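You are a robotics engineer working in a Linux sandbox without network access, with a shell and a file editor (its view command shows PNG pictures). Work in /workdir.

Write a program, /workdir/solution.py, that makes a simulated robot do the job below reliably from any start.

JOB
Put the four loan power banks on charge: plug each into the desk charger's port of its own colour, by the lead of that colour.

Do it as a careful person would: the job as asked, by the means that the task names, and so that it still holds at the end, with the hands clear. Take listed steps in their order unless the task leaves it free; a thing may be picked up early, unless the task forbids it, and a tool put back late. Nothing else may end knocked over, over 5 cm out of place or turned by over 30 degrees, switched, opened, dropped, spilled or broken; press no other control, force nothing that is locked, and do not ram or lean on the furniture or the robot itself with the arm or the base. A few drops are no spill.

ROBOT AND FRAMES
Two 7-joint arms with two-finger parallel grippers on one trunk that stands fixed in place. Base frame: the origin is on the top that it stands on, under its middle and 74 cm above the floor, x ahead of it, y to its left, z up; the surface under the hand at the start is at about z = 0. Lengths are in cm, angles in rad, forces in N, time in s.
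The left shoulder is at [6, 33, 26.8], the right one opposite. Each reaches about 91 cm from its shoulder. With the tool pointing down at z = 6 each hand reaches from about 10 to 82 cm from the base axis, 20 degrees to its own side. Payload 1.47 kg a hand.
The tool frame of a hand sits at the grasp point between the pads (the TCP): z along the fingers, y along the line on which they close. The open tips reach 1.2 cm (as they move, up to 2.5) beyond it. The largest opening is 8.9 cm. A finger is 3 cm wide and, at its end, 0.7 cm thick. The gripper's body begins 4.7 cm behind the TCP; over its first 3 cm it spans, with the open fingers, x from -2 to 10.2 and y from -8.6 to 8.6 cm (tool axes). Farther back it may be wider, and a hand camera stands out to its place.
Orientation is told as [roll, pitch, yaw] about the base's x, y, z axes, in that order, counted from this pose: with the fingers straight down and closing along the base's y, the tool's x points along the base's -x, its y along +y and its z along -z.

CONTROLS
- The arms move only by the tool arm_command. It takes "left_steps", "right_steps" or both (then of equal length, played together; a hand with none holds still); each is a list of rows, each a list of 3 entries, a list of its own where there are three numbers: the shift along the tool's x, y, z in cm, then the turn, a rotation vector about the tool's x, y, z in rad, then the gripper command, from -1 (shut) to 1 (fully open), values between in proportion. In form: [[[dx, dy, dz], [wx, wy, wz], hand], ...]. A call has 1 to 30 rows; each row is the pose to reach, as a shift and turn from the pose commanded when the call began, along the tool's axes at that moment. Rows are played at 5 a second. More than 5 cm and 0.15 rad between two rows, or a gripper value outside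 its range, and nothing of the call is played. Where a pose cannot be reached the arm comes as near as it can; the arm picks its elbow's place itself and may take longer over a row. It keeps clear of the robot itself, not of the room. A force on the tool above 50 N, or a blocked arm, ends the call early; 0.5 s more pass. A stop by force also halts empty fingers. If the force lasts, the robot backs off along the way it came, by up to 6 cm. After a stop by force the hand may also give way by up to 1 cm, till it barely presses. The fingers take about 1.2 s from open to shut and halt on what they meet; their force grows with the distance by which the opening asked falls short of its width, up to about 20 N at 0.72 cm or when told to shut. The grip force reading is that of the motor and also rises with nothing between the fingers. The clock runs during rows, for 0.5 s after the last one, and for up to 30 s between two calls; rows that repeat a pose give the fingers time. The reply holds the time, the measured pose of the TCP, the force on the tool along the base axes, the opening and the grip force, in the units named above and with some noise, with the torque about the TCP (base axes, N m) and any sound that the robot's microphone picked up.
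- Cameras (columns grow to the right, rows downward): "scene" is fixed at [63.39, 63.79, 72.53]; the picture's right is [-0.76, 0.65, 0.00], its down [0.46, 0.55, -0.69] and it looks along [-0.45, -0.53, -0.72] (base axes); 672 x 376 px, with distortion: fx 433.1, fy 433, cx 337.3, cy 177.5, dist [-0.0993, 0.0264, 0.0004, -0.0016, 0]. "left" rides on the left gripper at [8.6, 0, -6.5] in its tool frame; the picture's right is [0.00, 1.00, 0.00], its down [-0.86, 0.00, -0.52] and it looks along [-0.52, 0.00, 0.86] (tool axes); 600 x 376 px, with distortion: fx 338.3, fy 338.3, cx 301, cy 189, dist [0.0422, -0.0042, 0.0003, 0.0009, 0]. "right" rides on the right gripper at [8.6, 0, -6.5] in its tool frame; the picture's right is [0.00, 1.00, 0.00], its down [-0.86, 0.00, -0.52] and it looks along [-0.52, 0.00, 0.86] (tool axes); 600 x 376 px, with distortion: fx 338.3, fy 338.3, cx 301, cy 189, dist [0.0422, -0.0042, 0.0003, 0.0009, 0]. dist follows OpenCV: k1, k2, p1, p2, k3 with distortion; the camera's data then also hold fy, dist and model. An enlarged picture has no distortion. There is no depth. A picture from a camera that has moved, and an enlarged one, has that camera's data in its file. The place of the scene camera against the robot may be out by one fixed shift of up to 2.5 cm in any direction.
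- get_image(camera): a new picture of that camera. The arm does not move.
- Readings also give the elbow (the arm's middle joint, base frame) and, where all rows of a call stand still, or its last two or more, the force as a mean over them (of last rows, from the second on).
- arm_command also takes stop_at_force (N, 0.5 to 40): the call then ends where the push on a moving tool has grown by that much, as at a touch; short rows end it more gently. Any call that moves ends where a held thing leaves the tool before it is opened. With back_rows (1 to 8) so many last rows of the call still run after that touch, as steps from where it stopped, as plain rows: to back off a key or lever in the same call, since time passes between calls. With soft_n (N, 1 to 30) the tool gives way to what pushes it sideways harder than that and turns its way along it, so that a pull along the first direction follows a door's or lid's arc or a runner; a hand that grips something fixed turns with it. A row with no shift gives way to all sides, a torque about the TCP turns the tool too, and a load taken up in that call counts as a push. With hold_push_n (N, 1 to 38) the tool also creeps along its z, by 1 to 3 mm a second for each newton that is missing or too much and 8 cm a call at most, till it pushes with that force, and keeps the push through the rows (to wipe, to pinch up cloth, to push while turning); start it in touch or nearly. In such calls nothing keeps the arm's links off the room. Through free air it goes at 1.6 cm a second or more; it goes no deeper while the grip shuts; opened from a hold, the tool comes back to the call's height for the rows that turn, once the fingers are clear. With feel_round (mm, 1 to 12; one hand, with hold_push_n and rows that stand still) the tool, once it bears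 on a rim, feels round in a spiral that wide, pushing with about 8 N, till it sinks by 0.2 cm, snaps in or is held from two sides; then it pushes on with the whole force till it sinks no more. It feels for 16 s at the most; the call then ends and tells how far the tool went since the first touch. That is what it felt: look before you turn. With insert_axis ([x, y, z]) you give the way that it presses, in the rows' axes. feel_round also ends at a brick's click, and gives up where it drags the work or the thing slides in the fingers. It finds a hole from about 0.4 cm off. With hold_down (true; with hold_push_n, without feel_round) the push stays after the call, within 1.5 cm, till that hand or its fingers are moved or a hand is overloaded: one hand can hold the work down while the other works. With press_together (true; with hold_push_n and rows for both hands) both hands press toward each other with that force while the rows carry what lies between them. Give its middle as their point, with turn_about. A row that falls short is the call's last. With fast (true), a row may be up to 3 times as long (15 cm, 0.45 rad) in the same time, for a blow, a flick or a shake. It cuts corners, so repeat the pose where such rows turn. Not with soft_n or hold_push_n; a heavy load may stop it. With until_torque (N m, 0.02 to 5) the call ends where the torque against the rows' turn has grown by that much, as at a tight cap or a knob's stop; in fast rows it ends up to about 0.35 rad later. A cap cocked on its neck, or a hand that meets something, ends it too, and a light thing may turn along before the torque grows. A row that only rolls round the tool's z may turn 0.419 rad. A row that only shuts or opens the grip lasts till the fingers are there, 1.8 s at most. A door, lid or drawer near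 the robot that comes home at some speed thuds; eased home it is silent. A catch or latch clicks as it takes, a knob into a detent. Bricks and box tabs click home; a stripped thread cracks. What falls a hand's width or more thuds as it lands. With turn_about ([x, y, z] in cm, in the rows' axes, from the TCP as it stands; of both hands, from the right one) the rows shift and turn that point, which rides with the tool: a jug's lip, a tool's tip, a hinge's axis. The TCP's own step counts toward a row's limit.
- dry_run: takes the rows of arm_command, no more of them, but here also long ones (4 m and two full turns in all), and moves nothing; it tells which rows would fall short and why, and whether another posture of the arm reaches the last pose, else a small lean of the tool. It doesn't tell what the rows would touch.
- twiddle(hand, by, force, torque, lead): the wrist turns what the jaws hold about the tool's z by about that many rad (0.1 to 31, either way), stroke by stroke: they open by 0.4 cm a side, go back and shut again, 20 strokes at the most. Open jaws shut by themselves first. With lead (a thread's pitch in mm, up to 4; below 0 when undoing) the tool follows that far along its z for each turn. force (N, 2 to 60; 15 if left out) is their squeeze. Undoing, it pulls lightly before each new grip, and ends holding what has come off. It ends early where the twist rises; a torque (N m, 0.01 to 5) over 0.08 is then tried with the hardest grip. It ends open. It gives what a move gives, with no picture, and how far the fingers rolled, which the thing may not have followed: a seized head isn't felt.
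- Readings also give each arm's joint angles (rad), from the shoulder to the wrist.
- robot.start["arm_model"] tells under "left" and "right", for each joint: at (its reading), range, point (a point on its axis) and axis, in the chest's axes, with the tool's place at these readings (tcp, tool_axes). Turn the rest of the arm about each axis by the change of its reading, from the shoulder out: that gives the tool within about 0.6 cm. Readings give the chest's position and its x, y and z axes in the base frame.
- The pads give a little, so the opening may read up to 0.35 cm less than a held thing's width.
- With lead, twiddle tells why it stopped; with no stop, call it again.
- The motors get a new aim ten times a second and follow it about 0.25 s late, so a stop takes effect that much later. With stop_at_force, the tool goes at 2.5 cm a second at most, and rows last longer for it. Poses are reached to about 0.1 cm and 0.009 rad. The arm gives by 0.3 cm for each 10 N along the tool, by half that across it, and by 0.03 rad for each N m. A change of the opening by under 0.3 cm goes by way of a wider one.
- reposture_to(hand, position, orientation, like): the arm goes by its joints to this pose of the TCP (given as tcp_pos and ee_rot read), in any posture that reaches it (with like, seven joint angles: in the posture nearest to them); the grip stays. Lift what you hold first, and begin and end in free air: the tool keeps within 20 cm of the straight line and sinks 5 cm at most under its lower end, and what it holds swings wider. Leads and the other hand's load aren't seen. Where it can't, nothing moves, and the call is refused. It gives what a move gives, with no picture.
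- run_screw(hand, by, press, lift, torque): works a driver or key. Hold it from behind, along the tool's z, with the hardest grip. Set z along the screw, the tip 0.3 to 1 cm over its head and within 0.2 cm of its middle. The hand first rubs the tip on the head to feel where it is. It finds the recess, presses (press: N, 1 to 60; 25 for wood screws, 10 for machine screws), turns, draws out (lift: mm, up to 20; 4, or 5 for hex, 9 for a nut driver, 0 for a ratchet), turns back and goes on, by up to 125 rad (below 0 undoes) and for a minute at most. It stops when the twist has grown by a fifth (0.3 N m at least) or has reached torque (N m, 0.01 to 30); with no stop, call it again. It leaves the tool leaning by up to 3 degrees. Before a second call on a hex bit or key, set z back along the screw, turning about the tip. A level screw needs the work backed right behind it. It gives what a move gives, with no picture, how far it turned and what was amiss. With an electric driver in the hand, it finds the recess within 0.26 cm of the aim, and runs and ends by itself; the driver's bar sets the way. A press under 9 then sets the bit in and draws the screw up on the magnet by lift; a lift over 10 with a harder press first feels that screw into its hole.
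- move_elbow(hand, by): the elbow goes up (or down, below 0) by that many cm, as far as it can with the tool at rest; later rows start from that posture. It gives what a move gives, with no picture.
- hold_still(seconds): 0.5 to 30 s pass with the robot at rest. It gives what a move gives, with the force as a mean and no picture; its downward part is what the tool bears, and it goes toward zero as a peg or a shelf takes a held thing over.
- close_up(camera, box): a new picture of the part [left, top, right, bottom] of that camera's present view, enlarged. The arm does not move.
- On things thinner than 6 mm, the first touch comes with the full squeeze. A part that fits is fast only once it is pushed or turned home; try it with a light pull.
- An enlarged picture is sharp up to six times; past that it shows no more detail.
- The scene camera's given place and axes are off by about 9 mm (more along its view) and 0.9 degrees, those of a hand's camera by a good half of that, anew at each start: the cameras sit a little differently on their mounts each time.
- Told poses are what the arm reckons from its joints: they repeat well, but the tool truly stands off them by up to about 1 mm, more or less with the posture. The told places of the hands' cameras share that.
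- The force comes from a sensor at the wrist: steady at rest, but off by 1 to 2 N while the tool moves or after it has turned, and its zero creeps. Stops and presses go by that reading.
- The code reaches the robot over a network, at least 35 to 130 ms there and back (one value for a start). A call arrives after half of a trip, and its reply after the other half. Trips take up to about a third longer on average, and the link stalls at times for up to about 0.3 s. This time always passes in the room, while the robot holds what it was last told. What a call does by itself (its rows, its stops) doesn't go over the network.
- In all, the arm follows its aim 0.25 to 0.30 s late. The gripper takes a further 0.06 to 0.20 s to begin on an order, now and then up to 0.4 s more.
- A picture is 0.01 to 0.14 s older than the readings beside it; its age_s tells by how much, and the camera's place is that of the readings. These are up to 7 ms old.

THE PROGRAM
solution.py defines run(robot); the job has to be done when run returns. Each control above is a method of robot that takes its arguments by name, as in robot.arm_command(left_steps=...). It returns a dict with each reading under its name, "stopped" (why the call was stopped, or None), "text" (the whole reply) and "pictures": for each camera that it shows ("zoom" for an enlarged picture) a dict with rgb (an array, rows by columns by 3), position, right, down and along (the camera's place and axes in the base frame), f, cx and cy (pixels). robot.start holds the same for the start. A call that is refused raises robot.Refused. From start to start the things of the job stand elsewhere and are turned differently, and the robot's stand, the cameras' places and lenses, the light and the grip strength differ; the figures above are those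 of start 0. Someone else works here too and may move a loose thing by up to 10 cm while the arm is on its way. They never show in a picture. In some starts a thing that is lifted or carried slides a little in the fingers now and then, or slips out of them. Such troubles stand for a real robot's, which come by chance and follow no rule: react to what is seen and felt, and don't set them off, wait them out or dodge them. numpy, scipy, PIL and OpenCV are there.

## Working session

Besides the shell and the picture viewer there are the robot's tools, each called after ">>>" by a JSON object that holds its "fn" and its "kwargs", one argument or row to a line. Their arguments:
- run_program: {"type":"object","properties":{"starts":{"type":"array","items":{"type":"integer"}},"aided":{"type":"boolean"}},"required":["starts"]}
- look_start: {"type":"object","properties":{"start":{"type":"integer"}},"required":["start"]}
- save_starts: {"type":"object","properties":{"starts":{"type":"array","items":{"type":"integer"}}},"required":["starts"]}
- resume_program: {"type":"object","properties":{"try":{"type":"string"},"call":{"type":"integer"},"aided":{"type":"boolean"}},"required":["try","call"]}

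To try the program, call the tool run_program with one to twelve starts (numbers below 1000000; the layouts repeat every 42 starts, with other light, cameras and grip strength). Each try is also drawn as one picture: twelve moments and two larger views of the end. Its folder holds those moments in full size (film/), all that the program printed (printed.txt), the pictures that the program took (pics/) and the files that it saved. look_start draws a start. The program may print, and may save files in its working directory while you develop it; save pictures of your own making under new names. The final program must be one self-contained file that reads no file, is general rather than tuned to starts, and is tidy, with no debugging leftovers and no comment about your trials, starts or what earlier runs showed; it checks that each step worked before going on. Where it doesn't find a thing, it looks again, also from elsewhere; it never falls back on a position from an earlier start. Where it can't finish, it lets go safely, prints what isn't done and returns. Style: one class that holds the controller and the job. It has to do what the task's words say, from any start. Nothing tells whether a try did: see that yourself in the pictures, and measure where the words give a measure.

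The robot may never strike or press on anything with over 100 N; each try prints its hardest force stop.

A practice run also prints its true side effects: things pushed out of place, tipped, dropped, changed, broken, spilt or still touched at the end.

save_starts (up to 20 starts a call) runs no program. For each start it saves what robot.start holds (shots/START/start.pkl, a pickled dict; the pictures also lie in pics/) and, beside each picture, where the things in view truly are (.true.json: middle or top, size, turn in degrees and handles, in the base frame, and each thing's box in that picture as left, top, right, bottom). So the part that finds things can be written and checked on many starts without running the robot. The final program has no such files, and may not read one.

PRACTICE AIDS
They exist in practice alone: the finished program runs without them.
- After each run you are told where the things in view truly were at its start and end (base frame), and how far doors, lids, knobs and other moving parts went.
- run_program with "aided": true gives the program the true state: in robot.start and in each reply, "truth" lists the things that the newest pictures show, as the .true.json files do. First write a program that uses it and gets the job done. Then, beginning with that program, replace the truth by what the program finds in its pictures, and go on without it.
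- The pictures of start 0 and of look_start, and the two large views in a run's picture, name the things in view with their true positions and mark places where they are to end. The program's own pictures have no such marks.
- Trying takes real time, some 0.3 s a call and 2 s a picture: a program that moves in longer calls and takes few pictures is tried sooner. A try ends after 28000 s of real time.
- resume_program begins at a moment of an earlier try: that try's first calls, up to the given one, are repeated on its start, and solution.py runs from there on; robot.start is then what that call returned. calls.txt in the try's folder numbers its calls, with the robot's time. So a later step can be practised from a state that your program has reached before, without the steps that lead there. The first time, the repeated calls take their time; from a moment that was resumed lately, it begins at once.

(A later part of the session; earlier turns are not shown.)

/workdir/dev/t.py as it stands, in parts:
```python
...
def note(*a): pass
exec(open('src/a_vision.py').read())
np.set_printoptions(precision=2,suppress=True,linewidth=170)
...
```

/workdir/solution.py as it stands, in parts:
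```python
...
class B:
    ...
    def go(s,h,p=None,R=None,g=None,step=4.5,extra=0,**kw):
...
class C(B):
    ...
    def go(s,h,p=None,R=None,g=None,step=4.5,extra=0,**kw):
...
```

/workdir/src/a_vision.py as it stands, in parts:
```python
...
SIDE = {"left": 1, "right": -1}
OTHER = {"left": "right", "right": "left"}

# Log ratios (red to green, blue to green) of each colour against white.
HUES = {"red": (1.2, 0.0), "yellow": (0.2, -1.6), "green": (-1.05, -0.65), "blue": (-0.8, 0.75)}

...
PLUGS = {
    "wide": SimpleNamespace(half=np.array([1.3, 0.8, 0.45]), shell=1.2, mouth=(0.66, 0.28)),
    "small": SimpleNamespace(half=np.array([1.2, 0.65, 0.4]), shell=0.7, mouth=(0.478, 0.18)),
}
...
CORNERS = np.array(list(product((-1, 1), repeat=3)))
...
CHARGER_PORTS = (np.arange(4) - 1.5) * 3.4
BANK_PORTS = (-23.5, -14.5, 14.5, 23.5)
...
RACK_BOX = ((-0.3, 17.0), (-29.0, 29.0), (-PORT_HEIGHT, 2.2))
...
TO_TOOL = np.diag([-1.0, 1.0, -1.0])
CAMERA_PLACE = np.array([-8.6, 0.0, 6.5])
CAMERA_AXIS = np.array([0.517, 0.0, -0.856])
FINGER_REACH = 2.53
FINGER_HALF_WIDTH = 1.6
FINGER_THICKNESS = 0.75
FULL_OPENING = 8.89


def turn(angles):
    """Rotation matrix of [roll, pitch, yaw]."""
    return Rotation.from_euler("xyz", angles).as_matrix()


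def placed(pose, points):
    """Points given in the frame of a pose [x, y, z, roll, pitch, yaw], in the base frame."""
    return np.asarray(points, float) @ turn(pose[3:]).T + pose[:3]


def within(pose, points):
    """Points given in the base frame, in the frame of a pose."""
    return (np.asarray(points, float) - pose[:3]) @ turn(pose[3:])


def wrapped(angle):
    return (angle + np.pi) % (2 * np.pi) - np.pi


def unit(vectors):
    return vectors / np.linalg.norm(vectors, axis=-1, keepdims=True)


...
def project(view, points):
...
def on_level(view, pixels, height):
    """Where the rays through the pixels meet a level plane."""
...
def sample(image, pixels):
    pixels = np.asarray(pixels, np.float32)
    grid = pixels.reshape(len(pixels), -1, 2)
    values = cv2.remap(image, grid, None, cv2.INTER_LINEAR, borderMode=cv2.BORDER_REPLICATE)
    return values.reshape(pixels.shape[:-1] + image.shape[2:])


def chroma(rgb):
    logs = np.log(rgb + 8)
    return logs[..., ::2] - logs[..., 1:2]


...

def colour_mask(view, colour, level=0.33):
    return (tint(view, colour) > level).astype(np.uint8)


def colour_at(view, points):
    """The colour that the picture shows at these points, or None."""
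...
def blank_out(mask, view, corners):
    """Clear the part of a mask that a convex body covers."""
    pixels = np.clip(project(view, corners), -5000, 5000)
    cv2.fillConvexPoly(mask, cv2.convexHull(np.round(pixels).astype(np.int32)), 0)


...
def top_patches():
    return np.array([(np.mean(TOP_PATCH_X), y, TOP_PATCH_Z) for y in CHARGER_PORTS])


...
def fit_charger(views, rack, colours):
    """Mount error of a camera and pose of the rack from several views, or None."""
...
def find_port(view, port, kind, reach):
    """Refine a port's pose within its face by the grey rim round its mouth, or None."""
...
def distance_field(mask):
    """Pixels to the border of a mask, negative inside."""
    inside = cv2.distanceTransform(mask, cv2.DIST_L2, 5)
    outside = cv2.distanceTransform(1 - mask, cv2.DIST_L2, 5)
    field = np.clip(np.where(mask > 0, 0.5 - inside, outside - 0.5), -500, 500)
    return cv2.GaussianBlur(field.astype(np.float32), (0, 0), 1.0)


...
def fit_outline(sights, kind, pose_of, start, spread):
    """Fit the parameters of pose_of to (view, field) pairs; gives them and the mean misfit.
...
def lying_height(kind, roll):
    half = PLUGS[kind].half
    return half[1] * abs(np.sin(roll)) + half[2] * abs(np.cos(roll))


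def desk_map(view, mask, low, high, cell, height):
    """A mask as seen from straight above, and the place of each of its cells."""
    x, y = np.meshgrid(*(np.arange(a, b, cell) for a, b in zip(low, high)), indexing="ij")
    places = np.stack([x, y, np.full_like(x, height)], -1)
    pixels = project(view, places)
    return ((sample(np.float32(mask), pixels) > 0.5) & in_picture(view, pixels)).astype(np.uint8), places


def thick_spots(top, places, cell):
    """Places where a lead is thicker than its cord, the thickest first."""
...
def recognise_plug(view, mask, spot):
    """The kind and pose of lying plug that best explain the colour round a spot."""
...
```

View /workdir/v/a.png

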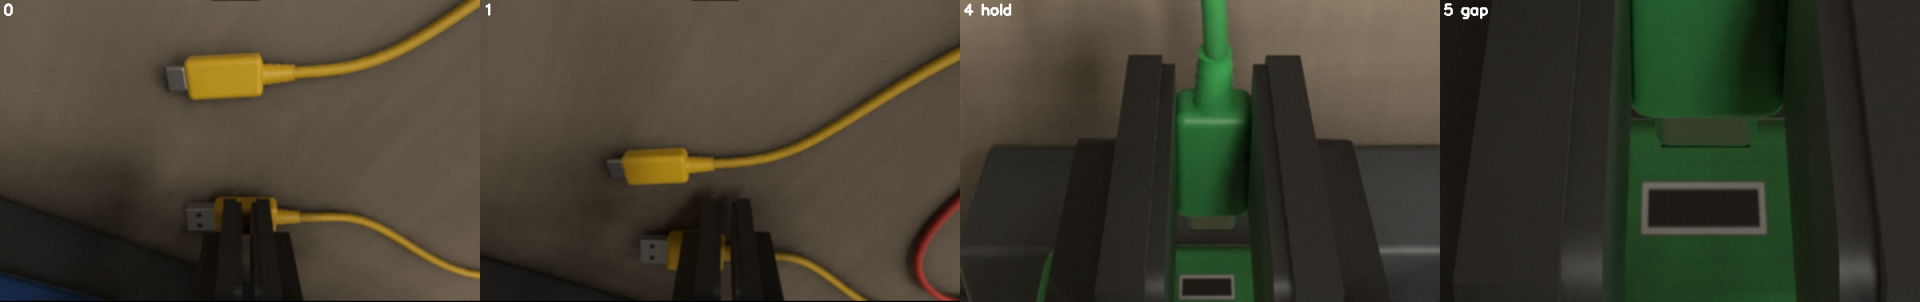

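```bash
cd /workdir; python3 - <<'E'
s=open('src/a_vision.py').read()
s=s.replace('''# Log ratios (red to green, blue to green) of each colour against white.
HUES = {"red": (1.2, 0.0), "yellow": (0.2, -1.6), "green": (-1.05, -0.65), "blue": (-0.8, 0.75)}''','''# Log ratios (red to green, blue to green) of white, and of each colour against it.
WHITE = (0.02, -0.04)
HUES = {"red": (1.0, -0.13), "yellow": (0.2, -1.45), "green": (-0.76, -0.54), "blue": (-0.56, 0.58)}''')
s=s.replace('''FULL_OPENING = 8.89
''','''FULL_OPENING = 8.89
GRIP_DEPTH = 2.2        # a held plug's axis lies this far below the TCP
OVERHANG = 0.45         # and its body juts out of the fingers by this much

REACH = (19.0, 68.0)    # of an upright hand at desk level, from its shoulder
ELBOW_HELP = 0.5        # rad by which the elbow may extend the wrist's range
TRAVEL_HEIGHT = 11.0
CARRY_HEIGHT = 7.6
STANDOFF = 2.3          # from plug tip to port while the grip is measured
ATTEMPTS = 7            # at one plug in a row
ROUNDS = 3
# Sideways and upward offsets at which a port is tried, in turn.
PROBES = ((0, 0), (0, 0.09), (0, -0.09), (0, 0.19), (0, -0.19),
          (0.1, 0.05), (-0.1, 0.05), (0.1, -0.1), (-0.1, -0.1), (0, 0.3), (0, -0.3))
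''')
s=s.replace("level=0.33","level=0.38")
open('src/a_vision.py','w').write(s)
E
cat > src/b_job.py <<'E'

def plug_corners(pose, kind, margin=0.0):
    """Corners of a box round a plug's body and sleeve."""
    return placed(pose, CORNERS * (PLUGS[kind].half + [0.5, 0, 0] + margin) - [0.5, 0, 0])


def seated_pose(port, kind):
    return np.r_[placed(port, [-PLUGS[kind].half[0], 0, 0]), port[3:]]


def usual_hold(kind):
    """Place (hand frame) and pitch of a plug that was gripped as intended."""
    return np.array([FINGER_HALF_WIDTH + OVERHANG - PLUGS[kind].half[0], 0, -GRIP_DEPTH, 0])


def held_pose(hand_pose, hold):
    angles = Rotation.from_matrix(turn(hand_pose[3:]) @ turn([0, hold[3], 0])).as_euler("xyz")
    return np.r_[placed(hand_pose, hold[:3]), angles]


def hand_pose_at(port, kind, hold, depth, aside=0.0, up=0.0):
    """The hand's pose that lines a held plug up with a port, its tip that deep in it."""
    shape = PLUGS[kind]
    angles = np.array([0, -hold[3], port[5]])
    middle = placed(port, [depth - shape.shell - shape.half[0], aside, up])
    return np.r_[middle - turn(angles) @ hold[:3], angles]


def grip_pose(place, kind, yaw):
    """The hand's pose for gripping a plug whose body has its middle at a place."""
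    pose = np.r_[place[:3] - turn([0, 0, yaw]) @ usual_hold(kind)[:3], 0, 0, yaw]
    pose[2] = max(pose[2], FINGER_REACH + 0.09)
    return pose


def at_height(pose, height):
    return np.r_[pose[:2], height, pose[3:]]


def on_edge(plug):
    return abs(np.sin(plug.pose[3])) > 0.7


def grip_width(plug):
    return 2 * PLUGS[plug.kind].half[2 if on_edge(plug) else 1]


class ChargingJob:
    """The controller and the job. A step that fails raises RuntimeError with the reason."""

    def __init__(self, robot):
        self.robot = robot
        self.reading = robot.start
        self.heard = ""
        self.shoulder = {hand: np.array(robot.start["arm_model"][hand]["point"][0][:2]) for hand in SIDE}
        self.aim = {hand: self.measured(hand) for hand in SIDE}
        self.opening = {hand: FULL_OPENING for hand in SIDE}
        self.mount = {hand: np.zeros(6) for hand in SIDE}
        self.white = {hand: WHITE for hand in SIDE}
        self.rack = None
        self.rack_seen_by = {}
        self.ports = {}         # (colour, kind): the port's place along the rack
        self.last_seen = {}     # (colour, kind): where the plug lay
        self.cords = {}         # colour: desk points that the lead covered in the last overview
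        self.seated = set()
        self.holder = None      # the hand that has a plug in its fingers
        self.tipping_way = 1

    # ------------------------------------------------------------ arms

    def bearing(self, hand, place):
        away = place[:2] - self.shoulder[hand]
        return np.arctan2(away[1], away[0])

    def radius(self, hand, place):
        return np.linalg.norm(place[:2] - self.shoulder[hand])

    def measured(self, hand):
        """The hand's pose, its yaw counted on through full turns as the wrist is wound."""
        pose = np.r_[self.reading[f"{hand}_tcp_pos"], self.reading[f"{hand}_ee_rot"]]
        wound = self.bearing(hand, pose) + SIDE[hand] * (self.reading[f"{hand}_joint angles"][6] + np.pi)
        pose[5] = wound + wrapped(pose[5] - wound)
        return pose

    def wrist_room(self, hand, pose):
        """How far the wrist is from the end of its range; below 0 the elbow has to help."""
        wound = SIDE[hand] * (pose[5] - self.bearing(hand, pose))
        return min(wound, 2 * np.pi - wound)

    def strain(self, hand, pose):
        """How awkward an upright pose is for an arm; infinite where it is out of reach."""
        radius, room = self.radius(hand, pose), self.wrist_room(hand, pose)
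        if not REACH[0] < radius < REACH[1] or room < -ELBOW_HELP:
            return np.inf
        return 2 * max(0, -room) + max(0, radius - 58) / 10 + max(0, 24 - radius) / 5

    def rows(self, hand, poses):
        start = self.aim[hand]
        tool = turn(start[3:]) @ TO_TOOL
        grip = float(np.clip(2 * self.opening[hand] / FULL_OPENING - 1, -1, 1))
        turns = [Rotation.from_matrix(tool.T @ turn(pose[3:]) @ TO_TOOL).as_rotvec() for pose in poses]
        return {f"{hand}_steps": [[((pose[:3] - start[:3]) @ tool).tolist(), vector.tolist(), grip]
                                  for pose, vector in zip(poses, turns)]}

    def reachable(self, hand, poses):
        return "fall short" not in self.robot.dry_run(**self.rows(hand, poses))["text"]

    def play(self, hand, poses, **options):
        """Play one call's rows and keep track of the commanded pose; True if all were reached."""
        start = self.aim[hand]
        self.reading = self.robot.arm_command(**self.rows(hand, poses), **options)
        self.heard += str(self.reading.get("heard", ""))
        stopped, now = self.reading["stopped"], self.measured(hand)
        if not stopped and "out of reach" not in self.reading["text"]:
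            self.aim[hand] = poses[-1].copy()
            return True
        if stopped and "row's line" in stopped:
            path = np.concatenate([np.linspace(a, b, 40) for a, b in zip([start] + poses, poses)])
            now = path[np.linalg.norm((path - now) * [1, 1, 1, 3, 3, 3], axis=1).argmin()]
        self.aim[hand] = now
        return False

    def move(self, hand, *waypoints, step=4.0, force=None):
        """Go through waypoints in straight lines; False if stopped, as at the given force."""
        poses = [self.aim[hand]]
        for goal in waypoints:
            change = goal - poses[-1]
            count = max(np.linalg.norm(change[:3]) / step, np.abs(change[3:]).sum() / 0.145)
            poses.extend(np.linspace(poses[-1], goal, int(np.ceil(count - 1e-6)) + 1)[1:])
        poses = poses[1:] + poses[-1:]
        options = {"stop_at_force": force} if force else {}
        return all(self.play(hand, poses[i:i + 30], **options) for i in range(0, len(poses), 30))

    def glide(self, hand, *waypoints, step=4.0, force=None):
        """A move through free air, which has to get there."""
        if not self.move(hand, *waypoints, step=step, force=force):
            raise RuntimeError(f"the {hand} hand did not get through: "
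                               f"{self.reading['stopped'] or 'out of reach'}")
        drift = self.measured(hand) - self.aim[hand]
        self.aim[hand] += drift if np.abs(drift[:3]).max() > 0.3 else 0.3 * drift

    def set_grip(self, hand, opening):
        """Open or shut the fingers in place; gives the opening that they came to."""
        self.opening[hand] = opening
        self.play(hand, [self.aim[hand]] * 2)
        return self.reading[f"{hand}_opening"]

    def route(self, hand, start, goal, via=()):
        """Waypoints to a goal that turn the wrist evenly and keep off the arm's own base."""
        corners = np.array([start[:2], *via, goal[:2]])
        along = np.r_[0, np.cumsum(np.linalg.norm(np.diff(corners, axis=0), axis=1) + 0.01)]
        wound = [pose[5] - self.bearing(hand, pose) for pose in (start, goal)]
        nearest = min(self.radius(hand, start), self.radius(hand, goal), 26)
        count = int(max(along[-1] / 12, abs(goal[5] - start[5]) / 1.2)) + 1
        waypoints = []
        for gone in np.union1d(along, np.linspace(0, along[-1], count + 1)):
            share = gone / along[-1]
            pose = start + share * (goal - start)
            pose[:2] = [np.interp(gone, along, corners[:, axis]) for axis in (0, 1)]
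            away = pose[:2] - self.shoulder[hand]
            pose[:2] += unit(away) * max(0, nearest - np.linalg.norm(away))
            pose[5] = self.bearing(hand, pose) + wound[0] + share * (wound[1] - wound[0])
            waypoints.append(pose)
        return waypoints

    def way_to(self, hand, goal):
        start, above = (at_height(pose, max(pose[2], TRAVEL_HEIGHT)) for pose in (self.aim[hand], goal))
        return self.route(hand, start, above) + [goal]

    def park(self, hand):
        rest = np.r_[self.shoulder[hand] + [24, 11 * SIDE[hand]], 32, 0, 0, 0.7 * SIDE[hand]]
        if np.abs(self.aim[hand] - rest).max() > 0.5:
            self.glide(hand, *self.way_to(hand, rest), step=4.8)

    def travel(self, hand, goal, opening):
        """Take the empty hand to a pose over the top of everything, the other hand parked."""
        self.park(OTHER[hand])
        if self.aim[hand][2] < TRAVEL_HEIGHT - 1:
            self.glide(hand, at_height(self.aim[hand], TRAVEL_HEIGHT), step=2.5)
        self.opening[hand] = opening
        self.glide(hand, *self.way_to(hand, goal), step=4.8)

    # ------------------------------------------------------------ looking

    def look(self, hand):
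        picture = self.robot.get_image(camera=hand)["pictures"][hand]
        return make_view(picture, self.mount[hand], self.white[hand])

    def zoom(self, hand, points):
        """An enlarged picture of the part of the present view that holds these points."""
        pose = self.measured(hand)
        right, along = turn(pose[3:]) @ [0, 1, 0], turn(pose[3:]) @ CAMERA_AXIS
        view = make_view(dict(self.robot.start["pictures"][hand], position=placed(pose, CAMERA_PLACE),
                              right=right, down=np.cross(along, right), along=along),
                         self.mount[hand], WHITE)
        pixels = project(view, points)
        half = np.clip((np.ptp(pixels, axis=0) / view.size).max(), 1 / 6, 1) * view.size / 2
        middle = np.clip((pixels.min(0) + pixels.max(0)) / 2, half, view.size - half)
        box = np.round(np.r_[middle - half, middle + half]).astype(int).tolist()
        picture = self.robot.close_up(camera=hand, box=box)["pictures"]["zoom"]
        return make_view(picture, self.mount[hand], self.white[hand])

    def face(self, hand, point, angles, distance):
        """Point the open hand's camera at a place from a distance."""
        pose = np.r_[point - turn(angles) @ (CAMERA_PLACE + distance * CAMERA_AXIS), angles]
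        self.travel(hand, pose, FULL_OPENING)

    def lead_mask(self, view, colour):
        """The pixels of a lead, without the rack and the plugs that sit in it."""
        mask = colour_mask(view, colour)
        for y in np.arange(*RACK_BOX[1], 2.0):
            for depth in (RACK_BOX[0][1], 6.0, 1.0):
                part = placed(self.rack, list(product((RACK_BOX[0][0], depth), (y, y + 2), RACK_BOX[2])))
                if ((part - view.origin) @ view.axes[2]).min() > 1:
                    blank_out(mask, view, part)
                    break
        for key in self.seated:
            blank_out(mask, view, plug_corners(seated_pose(self.port(*key), key[1]), key[1], 0.25))
        return mask

    # ------------------------------------------------------------ the rack

    def port(self, colour, kind, hand=None):
        rack = self.rack_seen_by.get(hand, self.rack)
        return np.r_[placed(rack, [0, self.ports[colour, kind], 0]), rack[3:]]

    def nearer_hand(self, place):
        return min(SIDE, key=lambda hand: self.radius(hand, place))

    def rack_views(self):
        """Pictures in which to look for the charger, from one place after another."""
        for hand in SIDE:
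            yield make_view(self.robot.start["pictures"][hand], self.mount[hand], WHITE)
        for (x, y, z), hand in product(((37, 4, 26), (46, 12, 28), (30, 20, 28)), SIDE):
            self.travel(hand, np.array([x, y * SIDE[hand], z, 0, 0, 0.0]), FULL_OPENING)
            yield self.look(hand)

    def calibrate(self, hand, colours):
        """Measure a camera's mount error and the rack's pose on the charger's patches."""
        side, views = SIDE[hand], []
        front = placed(self.rack, list(product((-1, 3.5), (-7.8, 7.8), (-1, 2))))
        for distance in (22, 25):
            for angles in ((0, 0, 0), (-0.35, -0.1, 0.1 * side), (0, -0.45, -0.2 * side),
                           (0.35, -0.1, 0.1 * side), (0, -0.15, 0.7 * side)):
                self.face(hand, front.mean(0), self.rack[3:] + angles, distance)
                views.append(self.zoom(hand, front))
            fit = fit_charger(views, self.rack, colours)
            if fit:
                self.mount[hand], self.rack_seen_by[hand] = fit
                gaps = placed(fit[1], (top_patches()[1:] + top_patches()[:-1]) / 2)
                self.white[hand] = np.median([chroma(sample(view.rgb, project(view, gaps)))
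                                              for view in views], axis=(0, 1))
                note("calibrated", hand, *fit, self.white[hand])  #DBG
                return
        raise RuntimeError(f"the {hand} camera could not be calibrated on the charger")

    def read_banks(self, hand):
        """Read the colours of the banks on a hand's side of the charger."""
        places = [y for y in BANK_PORTS if y * SIDE[hand] > 0]
        for pitch in (0, -0.3, 0.3):
            self.face(hand, placed(self.rack, [0, 15 * SIDE[hand], 0]), self.rack[3:] + [0, pitch, 0], 26)
            view = self.look(hand)
            colours = [colour_at(view, placed(self.rack, [(1.2, y + aside, 1.2) for aside in range(-2, 3)]))
                       for y in places]
            if None not in colours:
                self.ports.update({(colour, "small"): y for colour, y in zip(colours, places)})
                return
        raise RuntimeError("the colours of the banks could not be made out")

    def survey(self):
        """Find the rack, calibrate both cameras and see where ports and plugs are."""
        found = next(filter(None, map(find_charger, self.rack_views())), None)
        if not found:
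            raise RuntimeError("the charger was not found")
        self.rack, colours = found
        self.ports.update({(colour, "wide"): y for colour, y in zip(colours, CHARGER_PORTS)})
        for hand in reversed(SIDE):
            self.calibrate(hand, colours)
            self.rack = np.mean(list(self.rack_seen_by.values()), axis=0)
            self.read_banks(hand)
            view = self.overview(hand, placed(self.rack, [-6, 20 * SIDE[hand], 0]))
            for colour in HUES:
                for plug in self.plugs_in_sight(hand, view, colour):
                    self.last_seen[colour, plug.kind] = plug.pose[:3]
        if len(self.ports) < len(HUES) * len(PLUGS):
            raise RuntimeError("not every colour has a bank")

    # ------------------------------------------------------------ finding plugs

    def overview(self, hand, place):
        """Look down on the desk from above a place and note where the leads lie."""
        yaw = SIDE[hand] * max(0, SIDE[hand] * self.bearing(hand, place))
        self.travel(hand, np.r_[place[:2], 33, 0, 0.4, yaw], 0.4)
        view = self.look(hand)
        for colour in HUES:
            rows, columns = np.nonzero(self.lead_mask(view, colour))
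            self.cords[colour] = on_level(view, np.c_[columns, rows], 0.3) if len(rows) else np.empty((0, 3))
        return view

    def plugs_in_sight(self, hand, view, colour):
        """The plugs of a lead in an overview, each made sure of in an enlarged picture."""
        cell, found = 0.12, []
        top, places = desk_map(view, self.lead_mask(view, colour), (4, view.origin[1] - 45),
                               (75, view.origin[1] + 45), cell, 0.5)
        for spot in thick_spots(top, places, cell):
            if len(found) == sum((colour, kind) not in self.seated for kind in PLUGS):
                return
            close = self.zoom(hand, spot + CORNERS * [3.2, 3.2, 0])
            plug = recognise_plug(close, self.lead_mask(close, colour), spot)
            note("spot", colour, spot, plug.kind, plug.pose, plug.misfit, view=close, plug=(plug.pose, plug.kind))  #DBG
            if plug.misfit < 0.06 and all(np.linalg.norm(plug.pose[:2] - place) > 1 for place in found):
                found.append(plug.pose[:2])
                yield plug

    def search(self, colour, kind):
        """Find a plug on the desk, looking from one place after another."""
        expected = self.last_seen.get((colour, kind), self.port(colour, kind))
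        sides = sorted(SIDE, key=lambda hand: SIDE[hand] * (self.rack[1] - expected[1]))
        for (x, y), hand in product(((-6, 20), (-13, 7), (1, 33)), sides):
            view = self.overview(hand, placed(self.rack, [x, y * SIDE[hand], 0]))
            for plug in self.plugs_in_sight(hand, view, colour):
                self.last_seen[colour, plug.kind] = plug.pose[:3]
                if plug.kind == kind:
                    return plug
        raise RuntimeError("it is nowhere in sight")

    def inspect(self, hand, colour, plug, yaw):
        """Measure a lying plug's full pose from two sides; the hand ends above it."""
        above = at_height(grip_pose(plug.pose, plug.kind, yaw), TRAVEL_HEIGHT)
        beside = min((np.r_[placed(above, [1.5, aside, 0]), above[3:]] for aside in (-5, 5)),
                     key=lambda pose: self.strain(hand, pose))
        sights = []
        for pose in (beside, above) if np.isfinite(self.strain(hand, beside)) else (above,):
            self.travel(hand, pose, 4.0)
            view = self.zoom(hand, plug_corners(plug.pose, plug.kind, 1.3))
            sights.append((view, distance_field(self.lead_mask(view, colour))))
        pose, misfit = fit_outline(sights, plug.kind, np.array, plug.pose, np.array([1, 1, 0.5, 0.1, 0.2, 1]))
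        for view, _ in sights:  #DBG
            note("inspect", colour, plug.kind, pose, misfit, view=view, plug=(pose, plug.kind))  #DBG
        if misfit > 0.06:
            raise RuntimeError("it does not lie as it was seen")
        return SimpleNamespace(kind=plug.kind, pose=pose, misfit=misfit)

    # ------------------------------------------------------------ planning

    def rack_distance(self, points):
        """Level distance from the rack of the nearest of these points."""
        local = within(self.rack, points).reshape(-1, 3)[:, :2]
        low, high = np.transpose(RACK_BOX[:2])
        return np.linalg.norm(local - np.clip(local, low, high), axis=1).min()

    def cramped(self, plug):
        """Whether the knuckles would touch the rack in gripping a plug."""
        pose = grip_pose(plug.pose, plug.kind, plug.pose[5])
        outline = list(product((-1.3, 1.3), np.linspace(-1, 1, 9) * (grip_width(plug) / 2 + 3.0), [0]))
        return self.rack_distance(placed(pose, outline)) <= 0

    def direct_grips(self, colour, kind, place, yaw):
        """(cost, hand, yaw) for each way to take a plug from a place straight to its port."""
        ready = hand_pose_at(self.port(colour, kind), kind, usual_hold(kind), PLUGS[kind].shell)
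        grips = []
        for hand, turns in product(SIDE, (-1, 0, 1)):
            pose = grip_pose(place, kind, wrapped(yaw) + 2 * np.pi * turns)
            swing = abs(pose[5] - ready[5])
            cost = self.strain(hand, pose) + self.strain(hand, ready) + 0.5 * swing
            if np.isfinite(cost) and swing < np.pi + 0.5:
                grips.append((cost, hand, pose[5]))
        return sorted(grips)

    def resting_place(self, hand, colour, kind, start):
        """(cost, pose) to lay a held plug down: near, in the clear and easy to take on from."""
        others = np.concatenate([points for name, points in self.cords.items() if name != colour]
                                + [[self.rack[:3]]])
        clutter = cKDTree(others[:, :2])
        port = self.port(colour, kind)
        options = []
        for shift in product(np.arange(-18, 19, 3.0), repeat=2):
            place = np.r_[start[:2] + shift, PLUGS[kind].half[2]]
            farther = np.linalg.norm(place[:2] - port[:2]) - max(np.linalg.norm(start[:2] - port[:2]), 22)
            if place[0] > 17 and self.rack_distance(place) > 6 and farther < 2:
                crowding = max(0, 4.5 - clutter.query(place[:2])[0])
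                options.append((0.1 * np.linalg.norm(shift) + crowding, place))
        best = (np.inf, start)
        for cost, place in sorted(options, key=lambda option: option[0]):
            for swing in np.arange(-2.8, 2.9, 0.4) if cost < best[0] else ():
                pose = grip_pose(place, kind, start[5] + swing)
                total = cost + 0.6 * abs(swing) + self.strain(hand, pose)
                for spring in (-0.25, 0.25):
                    onward = self.direct_grips(colour, kind, place, pose[5] + spring) if total < best[0] else []
                    total += 0.3 * onward[0][0] if onward else np.inf
                if total < best[0]:
                    best = (total, pose)
        return best

    def grip_options(self, colour, plug):
        """(hand, yaw, direct) for gripping a plug, the best first; direct if it gets to the port so."""
        for _, hand, yaw in self.direct_grips(colour, plug.kind, plug.pose, plug.pose[5]):
            yield hand, yaw, True
        relays = []
        for hand, turns in product(SIDE, (-1, 0, 1)):
            pose = grip_pose(plug.pose, plug.kind, wrapped(plug.pose[5]) + 2 * np.pi * turns)
            if np.isfinite(self.strain(hand, pose)):
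                cost = self.strain(hand, pose) + self.resting_place(hand, colour, plug.kind, pose)[0]
                relays.append((cost, hand, pose[5]))
        for cost, hand, yaw in sorted(relays):
            if np.isfinite(cost):
                yield hand, yaw, False

    def choose_grip(self, colour, plug):
        for hand, yaw, direct in self.grip_options(colour, plug):
            self.park(OTHER[hand])
            if self.reachable(hand, self.way_to(hand, grip_pose(plug.pose, plug.kind, yaw))):
                return hand, yaw, direct
            note("unreachable", hand, yaw)  #DBG
        raise RuntimeError("neither hand reaches it")

    def next_lead(self, colours):
        """The lead whose way to its ports passes over the fewest plugs of the others."""
        def cost(colour):
            span = [self.port(colour, kind)[1] for kind in PLUGS]
            span += [place[1] for key, place in self.last_seen.items() if key[0] == colour]
            covered = [key for key, place in self.last_seen.items()
                       if key[0] != colour and key not in self.seated
                       and min(span) - 4 < place[1] < max(span) + 4]
            return len(covered), np.ptp(span)
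        return min(colours, key=cost)

    # ------------------------------------------------------------ handling plugs

    def slide_out(self, plug):
        """Draw a plug away from the rack with the fingertips on its top."""
        local = within(self.rack, plug.pose[:3])[:2]
        low, high = np.transpose(RACK_BOX[:2])
        inward = np.clip(local, low + 0.5, high - 0.5) - local
        yaw = np.arctan2(inward[1], inward[0]) + self.rack[5]
        # Leaning toward the rack, the fingertips catch the plug's far edge.
        lean = np.clip((self.rack_distance(plug.pose[:3]) - 1.3) / 4.5, 0, 0.2)
        top = plug.pose[:3] + [0, 0, lying_height(plug.kind, plug.pose[3]) + 0.8 * lean]
        ways = []
        for hand, half_turns in product(SIDE, range(-2, 3)):
            sense = -1 if half_turns % 2 else 1
            angles = [0, sense * lean, yaw + np.pi * half_turns]
            pose = np.r_[top + turn(angles) @ [-0.3 * sense, 0, FINGER_REACH], angles]
            ways.append((self.strain(hand, pose) + abs(half_turns) + self.radius(hand, pose) / 100, hand, pose))
        _, hand, pose = min(ways, key=lambda way: way[0])
        self.travel(hand, at_height(pose, TRAVEL_HEIGHT), 0.4)
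        self.glide(hand, at_height(pose, pose[2] + 0.6), step=0.5, force=5)
        if self.move(hand, at_height(pose, pose[2] - 0.45), step=0.1, force=2):
            raise RuntimeError("the fingertips did not meet it")
        stroke = np.r_[-3.0 * np.cos(yaw), -3.0 * np.sin(yaw), 0, 0, 0, 0]
        self.play(hand, list(np.linspace(self.aim[hand], self.aim[hand] + stroke, 10)), hold_push_n=3)
        self.glide(hand, at_height(self.aim[hand], TRAVEL_HEIGHT), step=2.5)

    def pick(self, hand, colour, plug, yaw):
        """Grip a plug by its sides."""
        width = grip_width(plug)
        pose = grip_pose(plug.pose, plug.kind, yaw + wrapped(plug.pose[5] - yaw))
        self.opening[hand] = width + 1.1
        self.glide(hand, at_height(pose, TRAVEL_HEIGHT - 1), at_height(pose, pose[2] + 1.4), step=2.5)
        self.move(hand, pose, step=0.25, force=4)
        self.holder = hand
        opening = self.set_grip(hand, 0)
        note("picked", hand, self.measured(hand) - pose, opening)  #DBG
        if abs(opening - width) > 0.17:
            self.let_go(hand)
            raise RuntimeError(f"the fingers shut to {opening:.2f} cm instead of {width:.1f}")
        return np.r_[within(self.measured(hand), plug.pose[:3]) * [1, 0, 1], plug.pose[4]]

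    def let_go(self, hand):
        """Open a little and draw the fingers out along themselves."""
        self.set_grip(hand, self.reading[f"{hand}_opening"] + 0.8)
        self.holder = None
        pose = self.aim[hand]
        clear = np.r_[placed(pose, [-0.2, 0, 2.5]), pose[3:]]
        self.glide(hand, clear, at_height(clear, max(clear[2], TRAVEL_HEIGHT)), step=2)

    def lifted(self, hand):
        """Waypoints that raise a held plug and take it away from the rack."""
        up = at_height(self.aim[hand], max(CARRY_HEIGHT, self.aim[hand][2]))
        back = up.copy()
        while self.rack_distance(back[:3]) < 5:
            back[:3] -= turn(self.rack[3:])[:, 0] * 0.5
        return [up, back]

    def lay_down(self, hand, colour, kind, roll=0.0):
        """Lay the held plug down in a free place; with a roll, one on its edge tips over flat."""
        cost, pose = self.resting_place(hand, colour, kind, self.aim[hand])
        up, back = self.lifted(hand)
        above = at_height(pose, CARRY_HEIGHT) if np.isfinite(cost) else back
        low = np.r_[above[:2], 0.9 + 1.3 * abs(np.sin(roll)), roll, 0, above[5]]
        low[:3] = placed(low, [0, 0, FINGER_REACH])
        note("lay down", cost, pose, roll)  #DBG
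        self.glide(hand, up, *self.route(hand, back, above), at_height(low, low[2] + 0.6), step=2)
        self.move(hand, at_height(low, low[2] - 0.85), step=0.2, force=3)
        self.last_seen[colour, kind] = above[:3]
        self.let_go(hand)

    def carry(self, hand, goal):
        """Take the held plug low over the desk, along the front of the rack, to a pose."""
        up, back = self.lifted(hand)
        start, end = within(self.rack, [back[:3], goal[:3]])
        via = []
        if abs(end[1] - start[1]) > 22 or start[0] > -5:
            lane = min(start[0], -14)
            via = placed(self.rack, [(lane, start[1], 0), (lane, end[1], 0)])[:, :2]
        self.glide(hand, up, *self.route(hand, back, at_height(goal, CARRY_HEIGHT), via), goal, step=2.5)

    def measure_hold(self, hand, colour, kind, expected):
        """See how the plug sits in the fingers: its place (hand frame) and pitch."""
        if abs(self.reading[f"{hand}_opening"] - 2 * PLUGS[kind].half[1]) > 0.25:
            raise RuntimeError("it has slipped from the grip")
        pose = self.measured(hand)
        view = self.zoom(hand, plug_corners(held_pose(pose, expected), kind, 0.45))
        sights = [(view, distance_field(colour_mask(view, colour, 0.6)))]
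        hold, misfit = fit_outline(sights, kind, lambda x: held_pose(pose, x), expected,
                                   np.array([0.3, 0.3, 0.05, 0.1]))
        note("hold", colour, kind, hold, hold - expected, misfit, view=view, plug=(held_pose(pose, hold), kind), data=(pose, expected))  #DBG
        if misfit > 0.06:
            raise RuntimeError("it cannot be made out in the fingers")
        overhang = hold[0] + PLUGS[kind].half[0] - FINGER_HALF_WIDTH
        if abs(hold[3]) > 0.3 or hold[2] < -FINGER_REACH or not 0.1 + 1.8 * max(0, -hold[3]) < overhang < 1.4:
            raise RuntimeError("it sits badly in the fingers")
        return hold

    def depth_in(self, hand, port, kind, hold):
        shape = PLUGS[kind]
        tip = placed(held_pose(self.measured(hand), hold), [shape.half[0] + shape.shell, 0, 0])
        return within(port, tip)[0]

    def insert(self, hand, colour, kind, hold):
        """Line the held plug up with its port, push it home and let go."""
        shape = PLUGS[kind]
        port = self.port(colour, kind, hand)
        self.carry(hand, hand_pose_at(port, kind, hold, -STANDOFF))
        for probe in PROBES:
            hold = self.measure_hold(hand, colour, kind, hold)
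            self.glide(hand, hand_pose_at(port, kind, hold, -0.95), step=1)
            view = self.zoom(hand, placed(port, CORNERS * [0, 1.2, 0.8]))
            seen = find_port(view, port, kind, 0.3)
            note("port", colour, kind, None if seen is None else seen - port, view=view, port=(port if seen is None else seen, kind))  #DBG
            port = port if seen is None else seen
            self.glide(hand, hand_pose_at(port, kind, hold, -0.35, *probe), step=1)
            self.heard = ""
            self.move(hand, hand_pose_at(port, kind, hold, shape.shell + 0.6, *probe), step=0.12, force=12)
            depth = self.depth_in(hand, port, kind, hold)
            note("probe", probe, depth, self.heard)  #DBG
            if depth > 0.25 and self.press_home(hand, port, kind, hold):
                note("seated", colour, kind, hand, within(seated_pose(port, kind), held_pose(self.measured(hand), hold)[:3]))  #DBG
                self.let_go(hand)
                return
            self.glide(hand, hand_pose_at(port, kind, hold, -0.35, *probe), step=0.4)
            self.glide(hand, hand_pose_at(port, kind, hold, -STANDOFF), step=1)
        raise RuntimeError("it does not go into its port")

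    def press_home(self, hand, port, kind, hold):
        """Push a plug that has entered its port to the end; True if it snapped in."""
        inward = np.r_[turn(port[3:])[:, 0], 0, 0, 0]
        for force in (18, 25):
            left = max(0, PLUGS[kind].shell - self.depth_in(hand, port, kind, hold))
            self.move(hand, self.aim[hand] + (left + 0.06 * force) * inward, step=0.15, force=force)
            note("press", force, self.depth_in(hand, port, kind, hold), self.heard, self.reading[f"{hand}_force"])  #DBG
            if "snap" in self.heard:
                return True
        return False

    def recover(self, colour, kind):
        """After a failed step, lay down what the fingers may still hold."""
        hand = self.holder
        if hand and self.reading[f"{hand}_opening"] > 0.15:
            try:
                self.lay_down(hand, colour, kind)
            except RuntimeError as reason:
                print(f"laying down the {kind} {colour} plug: {reason}")
        if self.holder:
            self.let_go(hand)

    def attempt(self, colour, kind):
        """One go at a plug: into its port (True), or to where the next go has it easier."""
        plug = self.search(colour, kind)
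        if self.cramped(plug):
            note("slide out")  #DBG
            self.slide_out(plug)
            return False
        hand, yaw, direct = self.choose_grip(colour, plug)
        note("grip", colour, kind, hand, yaw, direct)  #DBG
        plug = self.inspect(hand, colour, plug, yaw)
        hold = self.pick(hand, colour, plug, yaw)
        if on_edge(plug):
            self.tipping_way *= -1
            self.lay_down(hand, colour, kind, 0.75 * self.tipping_way)
        elif not direct:
            self.lay_down(hand, colour, kind)
        else:
            self.insert(hand, colour, kind, hold)
            return True
        return False

    def plug_in(self, colour, kind):
        for _ in range(ATTEMPTS):
            try:
                if self.attempt(colour, kind):
                    self.seated.add((colour, kind))
                    return
            except RuntimeError as reason:
                print(f"{kind} {colour} plug: {reason}")
                self.recover(colour, kind)

    # ------------------------------------------------------------ the job

    def missing(self):
        return [key for key in product(HUES, PLUGS) if key not in self.seated]

    def work(self):
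        self.survey()
        for _ in range(ROUNDS):
            colours = {colour for colour, _ in self.missing()}
            while colours:
                colour = self.next_lead(sorted(colours))
                colours.remove(colour)
                for kind in PLUGS:
                    if (colour, kind) not in self.seated:
                        self.plug_in(colour, kind)

    def run(self):
        try:
            self.work()
        except (RuntimeError, self.robot.Refused) as reason:
            print(f"stopped: {reason}")
        for hand in SIDE:
            self.park(hand)
        for colour, kind in self.missing():
            print(f"not done: the {kind} {colour} plug is not in its port")


def run(robot):
    ChargingJob(robot).run()
E
cat > dev/dbg.py <<'E'

# ---- development wrapper
import pickle as _pk, time as _tm, traceback as _tb
np.set_printoptions(precision=3, suppress=True, linewidth=200)
_L = dict(n=0, t=0, notes=[], calls=[], f=None)
_print = print
def print(*a):
    _print(*a); _w('!!', *a)
def _w(*a):
    if _L['f'] is None: _L['f'] = open('notes.txt', 'w')
    _print(f"[{_L['n']} {_L['t']:.0f}s]", *[round(float(x), 3) if isinstance(x, (float, np.floating)) else x for x in a], file=_L['f'], flush=True)
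def note(*a, view=None, **k):
    _w(*a)
    if view is not None:
        _L['notes'].append(dict(n=getattr(view, 'n', None), args=a, origin=view.origin, axes=view.axes, focal=view.focal, centre=view.centre, dist=view.dist, white=view.white, **k))
_mv = make_view
def make_view(picture, mount, white):
    v = _mv(picture, mount, white); v.n = picture.get('n', 0); v.white = white
    return v
class _Rob:
    def __init__(s, r): s._r = r; s.start = r.start; s.Refused = r.Refused
    def __getattr__(s, name):
        def call(**k):
            t = _tm.time(); r = getattr(s._r, name)(**k); _L['n'] += 1; _L['t'] = r.get('time_s', _L['t'])
            pics = {}
            for c, p in r.get('pictures', {}).items():
                p['n'] = _L['n']; pics[c] = dict(p, rgb=cv2.imencode('.jpg', p['rgb'][..., ::-1], [1, 97, cv2.IMWRITE_JPEG_SAMPLING_FACTOR, cv2.IMWRITE_JPEG_SAMPLING_FACTOR_444])[1])
            _L['calls'].append((name, k, dict(r, pictures=pics), _tm.time() - t))
            if r.get('heard') and r['heard'] != 'snap': _w('HEARD', r['heard'])
            if r.get('stopped') and 'as much as was asked' not in r['stopped']: _w('STOP', r['stopped'])
            return r
        return call
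def run(robot):
    t = _tm.time(); c = _tm.process_time()
    try:
        job = ChargingJob(_Rob(robot))
        if 'tweak' in globals(): tweak(job)
        job.run()
        _print('seated', len(job.seated), 'real %.0f cpu %.0f' % (_tm.time() - t, _tm.process_time() - c))
    except Exception:
        print(_tb.format_exc())
    finally:
        _pk.dump(dict(notes=_L['notes'], calls=_L['calls']), open('log.pkl', 'wb'))
E
cat > dev/build.sh <<'E'
#!/bin/bash
cd /workdir
if [ "$1" = final ]; then cat src/a_vision.py src/b_job.py | grep -v '#DBG' > solution.py
else cat src/a_vision.py src/b_job.py dev/dbg.py $1 > solution.py; fi
python3 -c "import ast;ast.parse(open('solution.py').read())"
E
chmod +x dev/build.sh; sed -i 's/^ROUNDS = 3/ROUNDS = 1/; s/^ATTEMPTS = 7 /ATTEMPTS = 4 /' src/a_vision.py; dev/build.sh; df -h /workdir | tail -1
```

```text
/dev/vda        252G  1.6G   80G   2% /
```

>>> {"fn": "run_program", "kwargs": {
  "starts": [0],
  "aided": true
}}

```text
start 0: the program ran to its end; ended at 496 s after 350 calls; force stops 0; side effects: none; picture: runs/013_start0/film.png
truly, at the start (base frame, cm): blue charging lead middle [25.2, 37.8, 0.2]; wide blue plug middle [36.9, 40.2, 0.5], turned -93.0 degrees; small blue plug middle [36.5, 34.3, 0.4], turned -93.0 degrees; red charging lead middle [26.4, 4.7, 0.3]; wide red plug middle [23.6, 16.1, 0.5], turned 0.0 degrees; small red plug middle [29.6, 16.2, 0.4], turned 0.0 degrees; yellow charging lead middle [30.4, -1.3, 0.3]; wide yellow plug middle [39.0, -9.3, 0.5], turned -150.0 degrees; small yellow plug middle [34.0, -12.7, 0.4], turned -147.0 degrees; green charging lead middle [24.6, -42.2, 0.2]; wide green plug middle [35.9, -38.3, 0.5], turned -86.0 degrees; small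 green plug middle [36.2, -44.3, 0.4], turned -86.0 degrees
truly, at the end (base frame, cm): blue charging lead middle [28.9, -12.2, 1.3]; wide blue plug middle [41.8, -5.2, 4.2], turned 93.0 degrees; small blue plug middle [35.0, -14.2, 0.4], turned 81.0 degrees; red charging lead middle [35.4, 11.5, 2.1]; wide red plug middle [41.8, 1.7, 4.2], turned -90.0 degrees; small red plug middle [41.6, 23.4, 4.1], turned -88.0 degrees; yellow charging lead middle [34.7, 10.2, 2.6]; wide yellow plug middle [41.7, 5.1, 4.2], turned -90.0 degrees; small yellow plug middle [41.6, 14.5, 4.2], turned -90.0 degrees; green charging lead middle [30.7, -12.6, 1.7]; wide green plug middle [41.8, -1.7, 4.2], turned -90.0 degrees; small green plug middle [41.6, -23.5, 4.2], turned -90.0 degrees
small yellow plug: it sits badly in the fingers
small green plug: it sits badly in the fingers
small green plug: it sits badly in the fingers
small green plug: it sits badly in the fingers
wide blue plug: it sits badly in the fingers
small blue plug: it sits badly in the fingers
small blue plug: it sits badly in the fingers
small blue plug: it sits badly in the fingers
small blue plug: it sits badly in the fingers
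not done: the small blue plug is not in its port
seated 7 real 879 cpu 13
```

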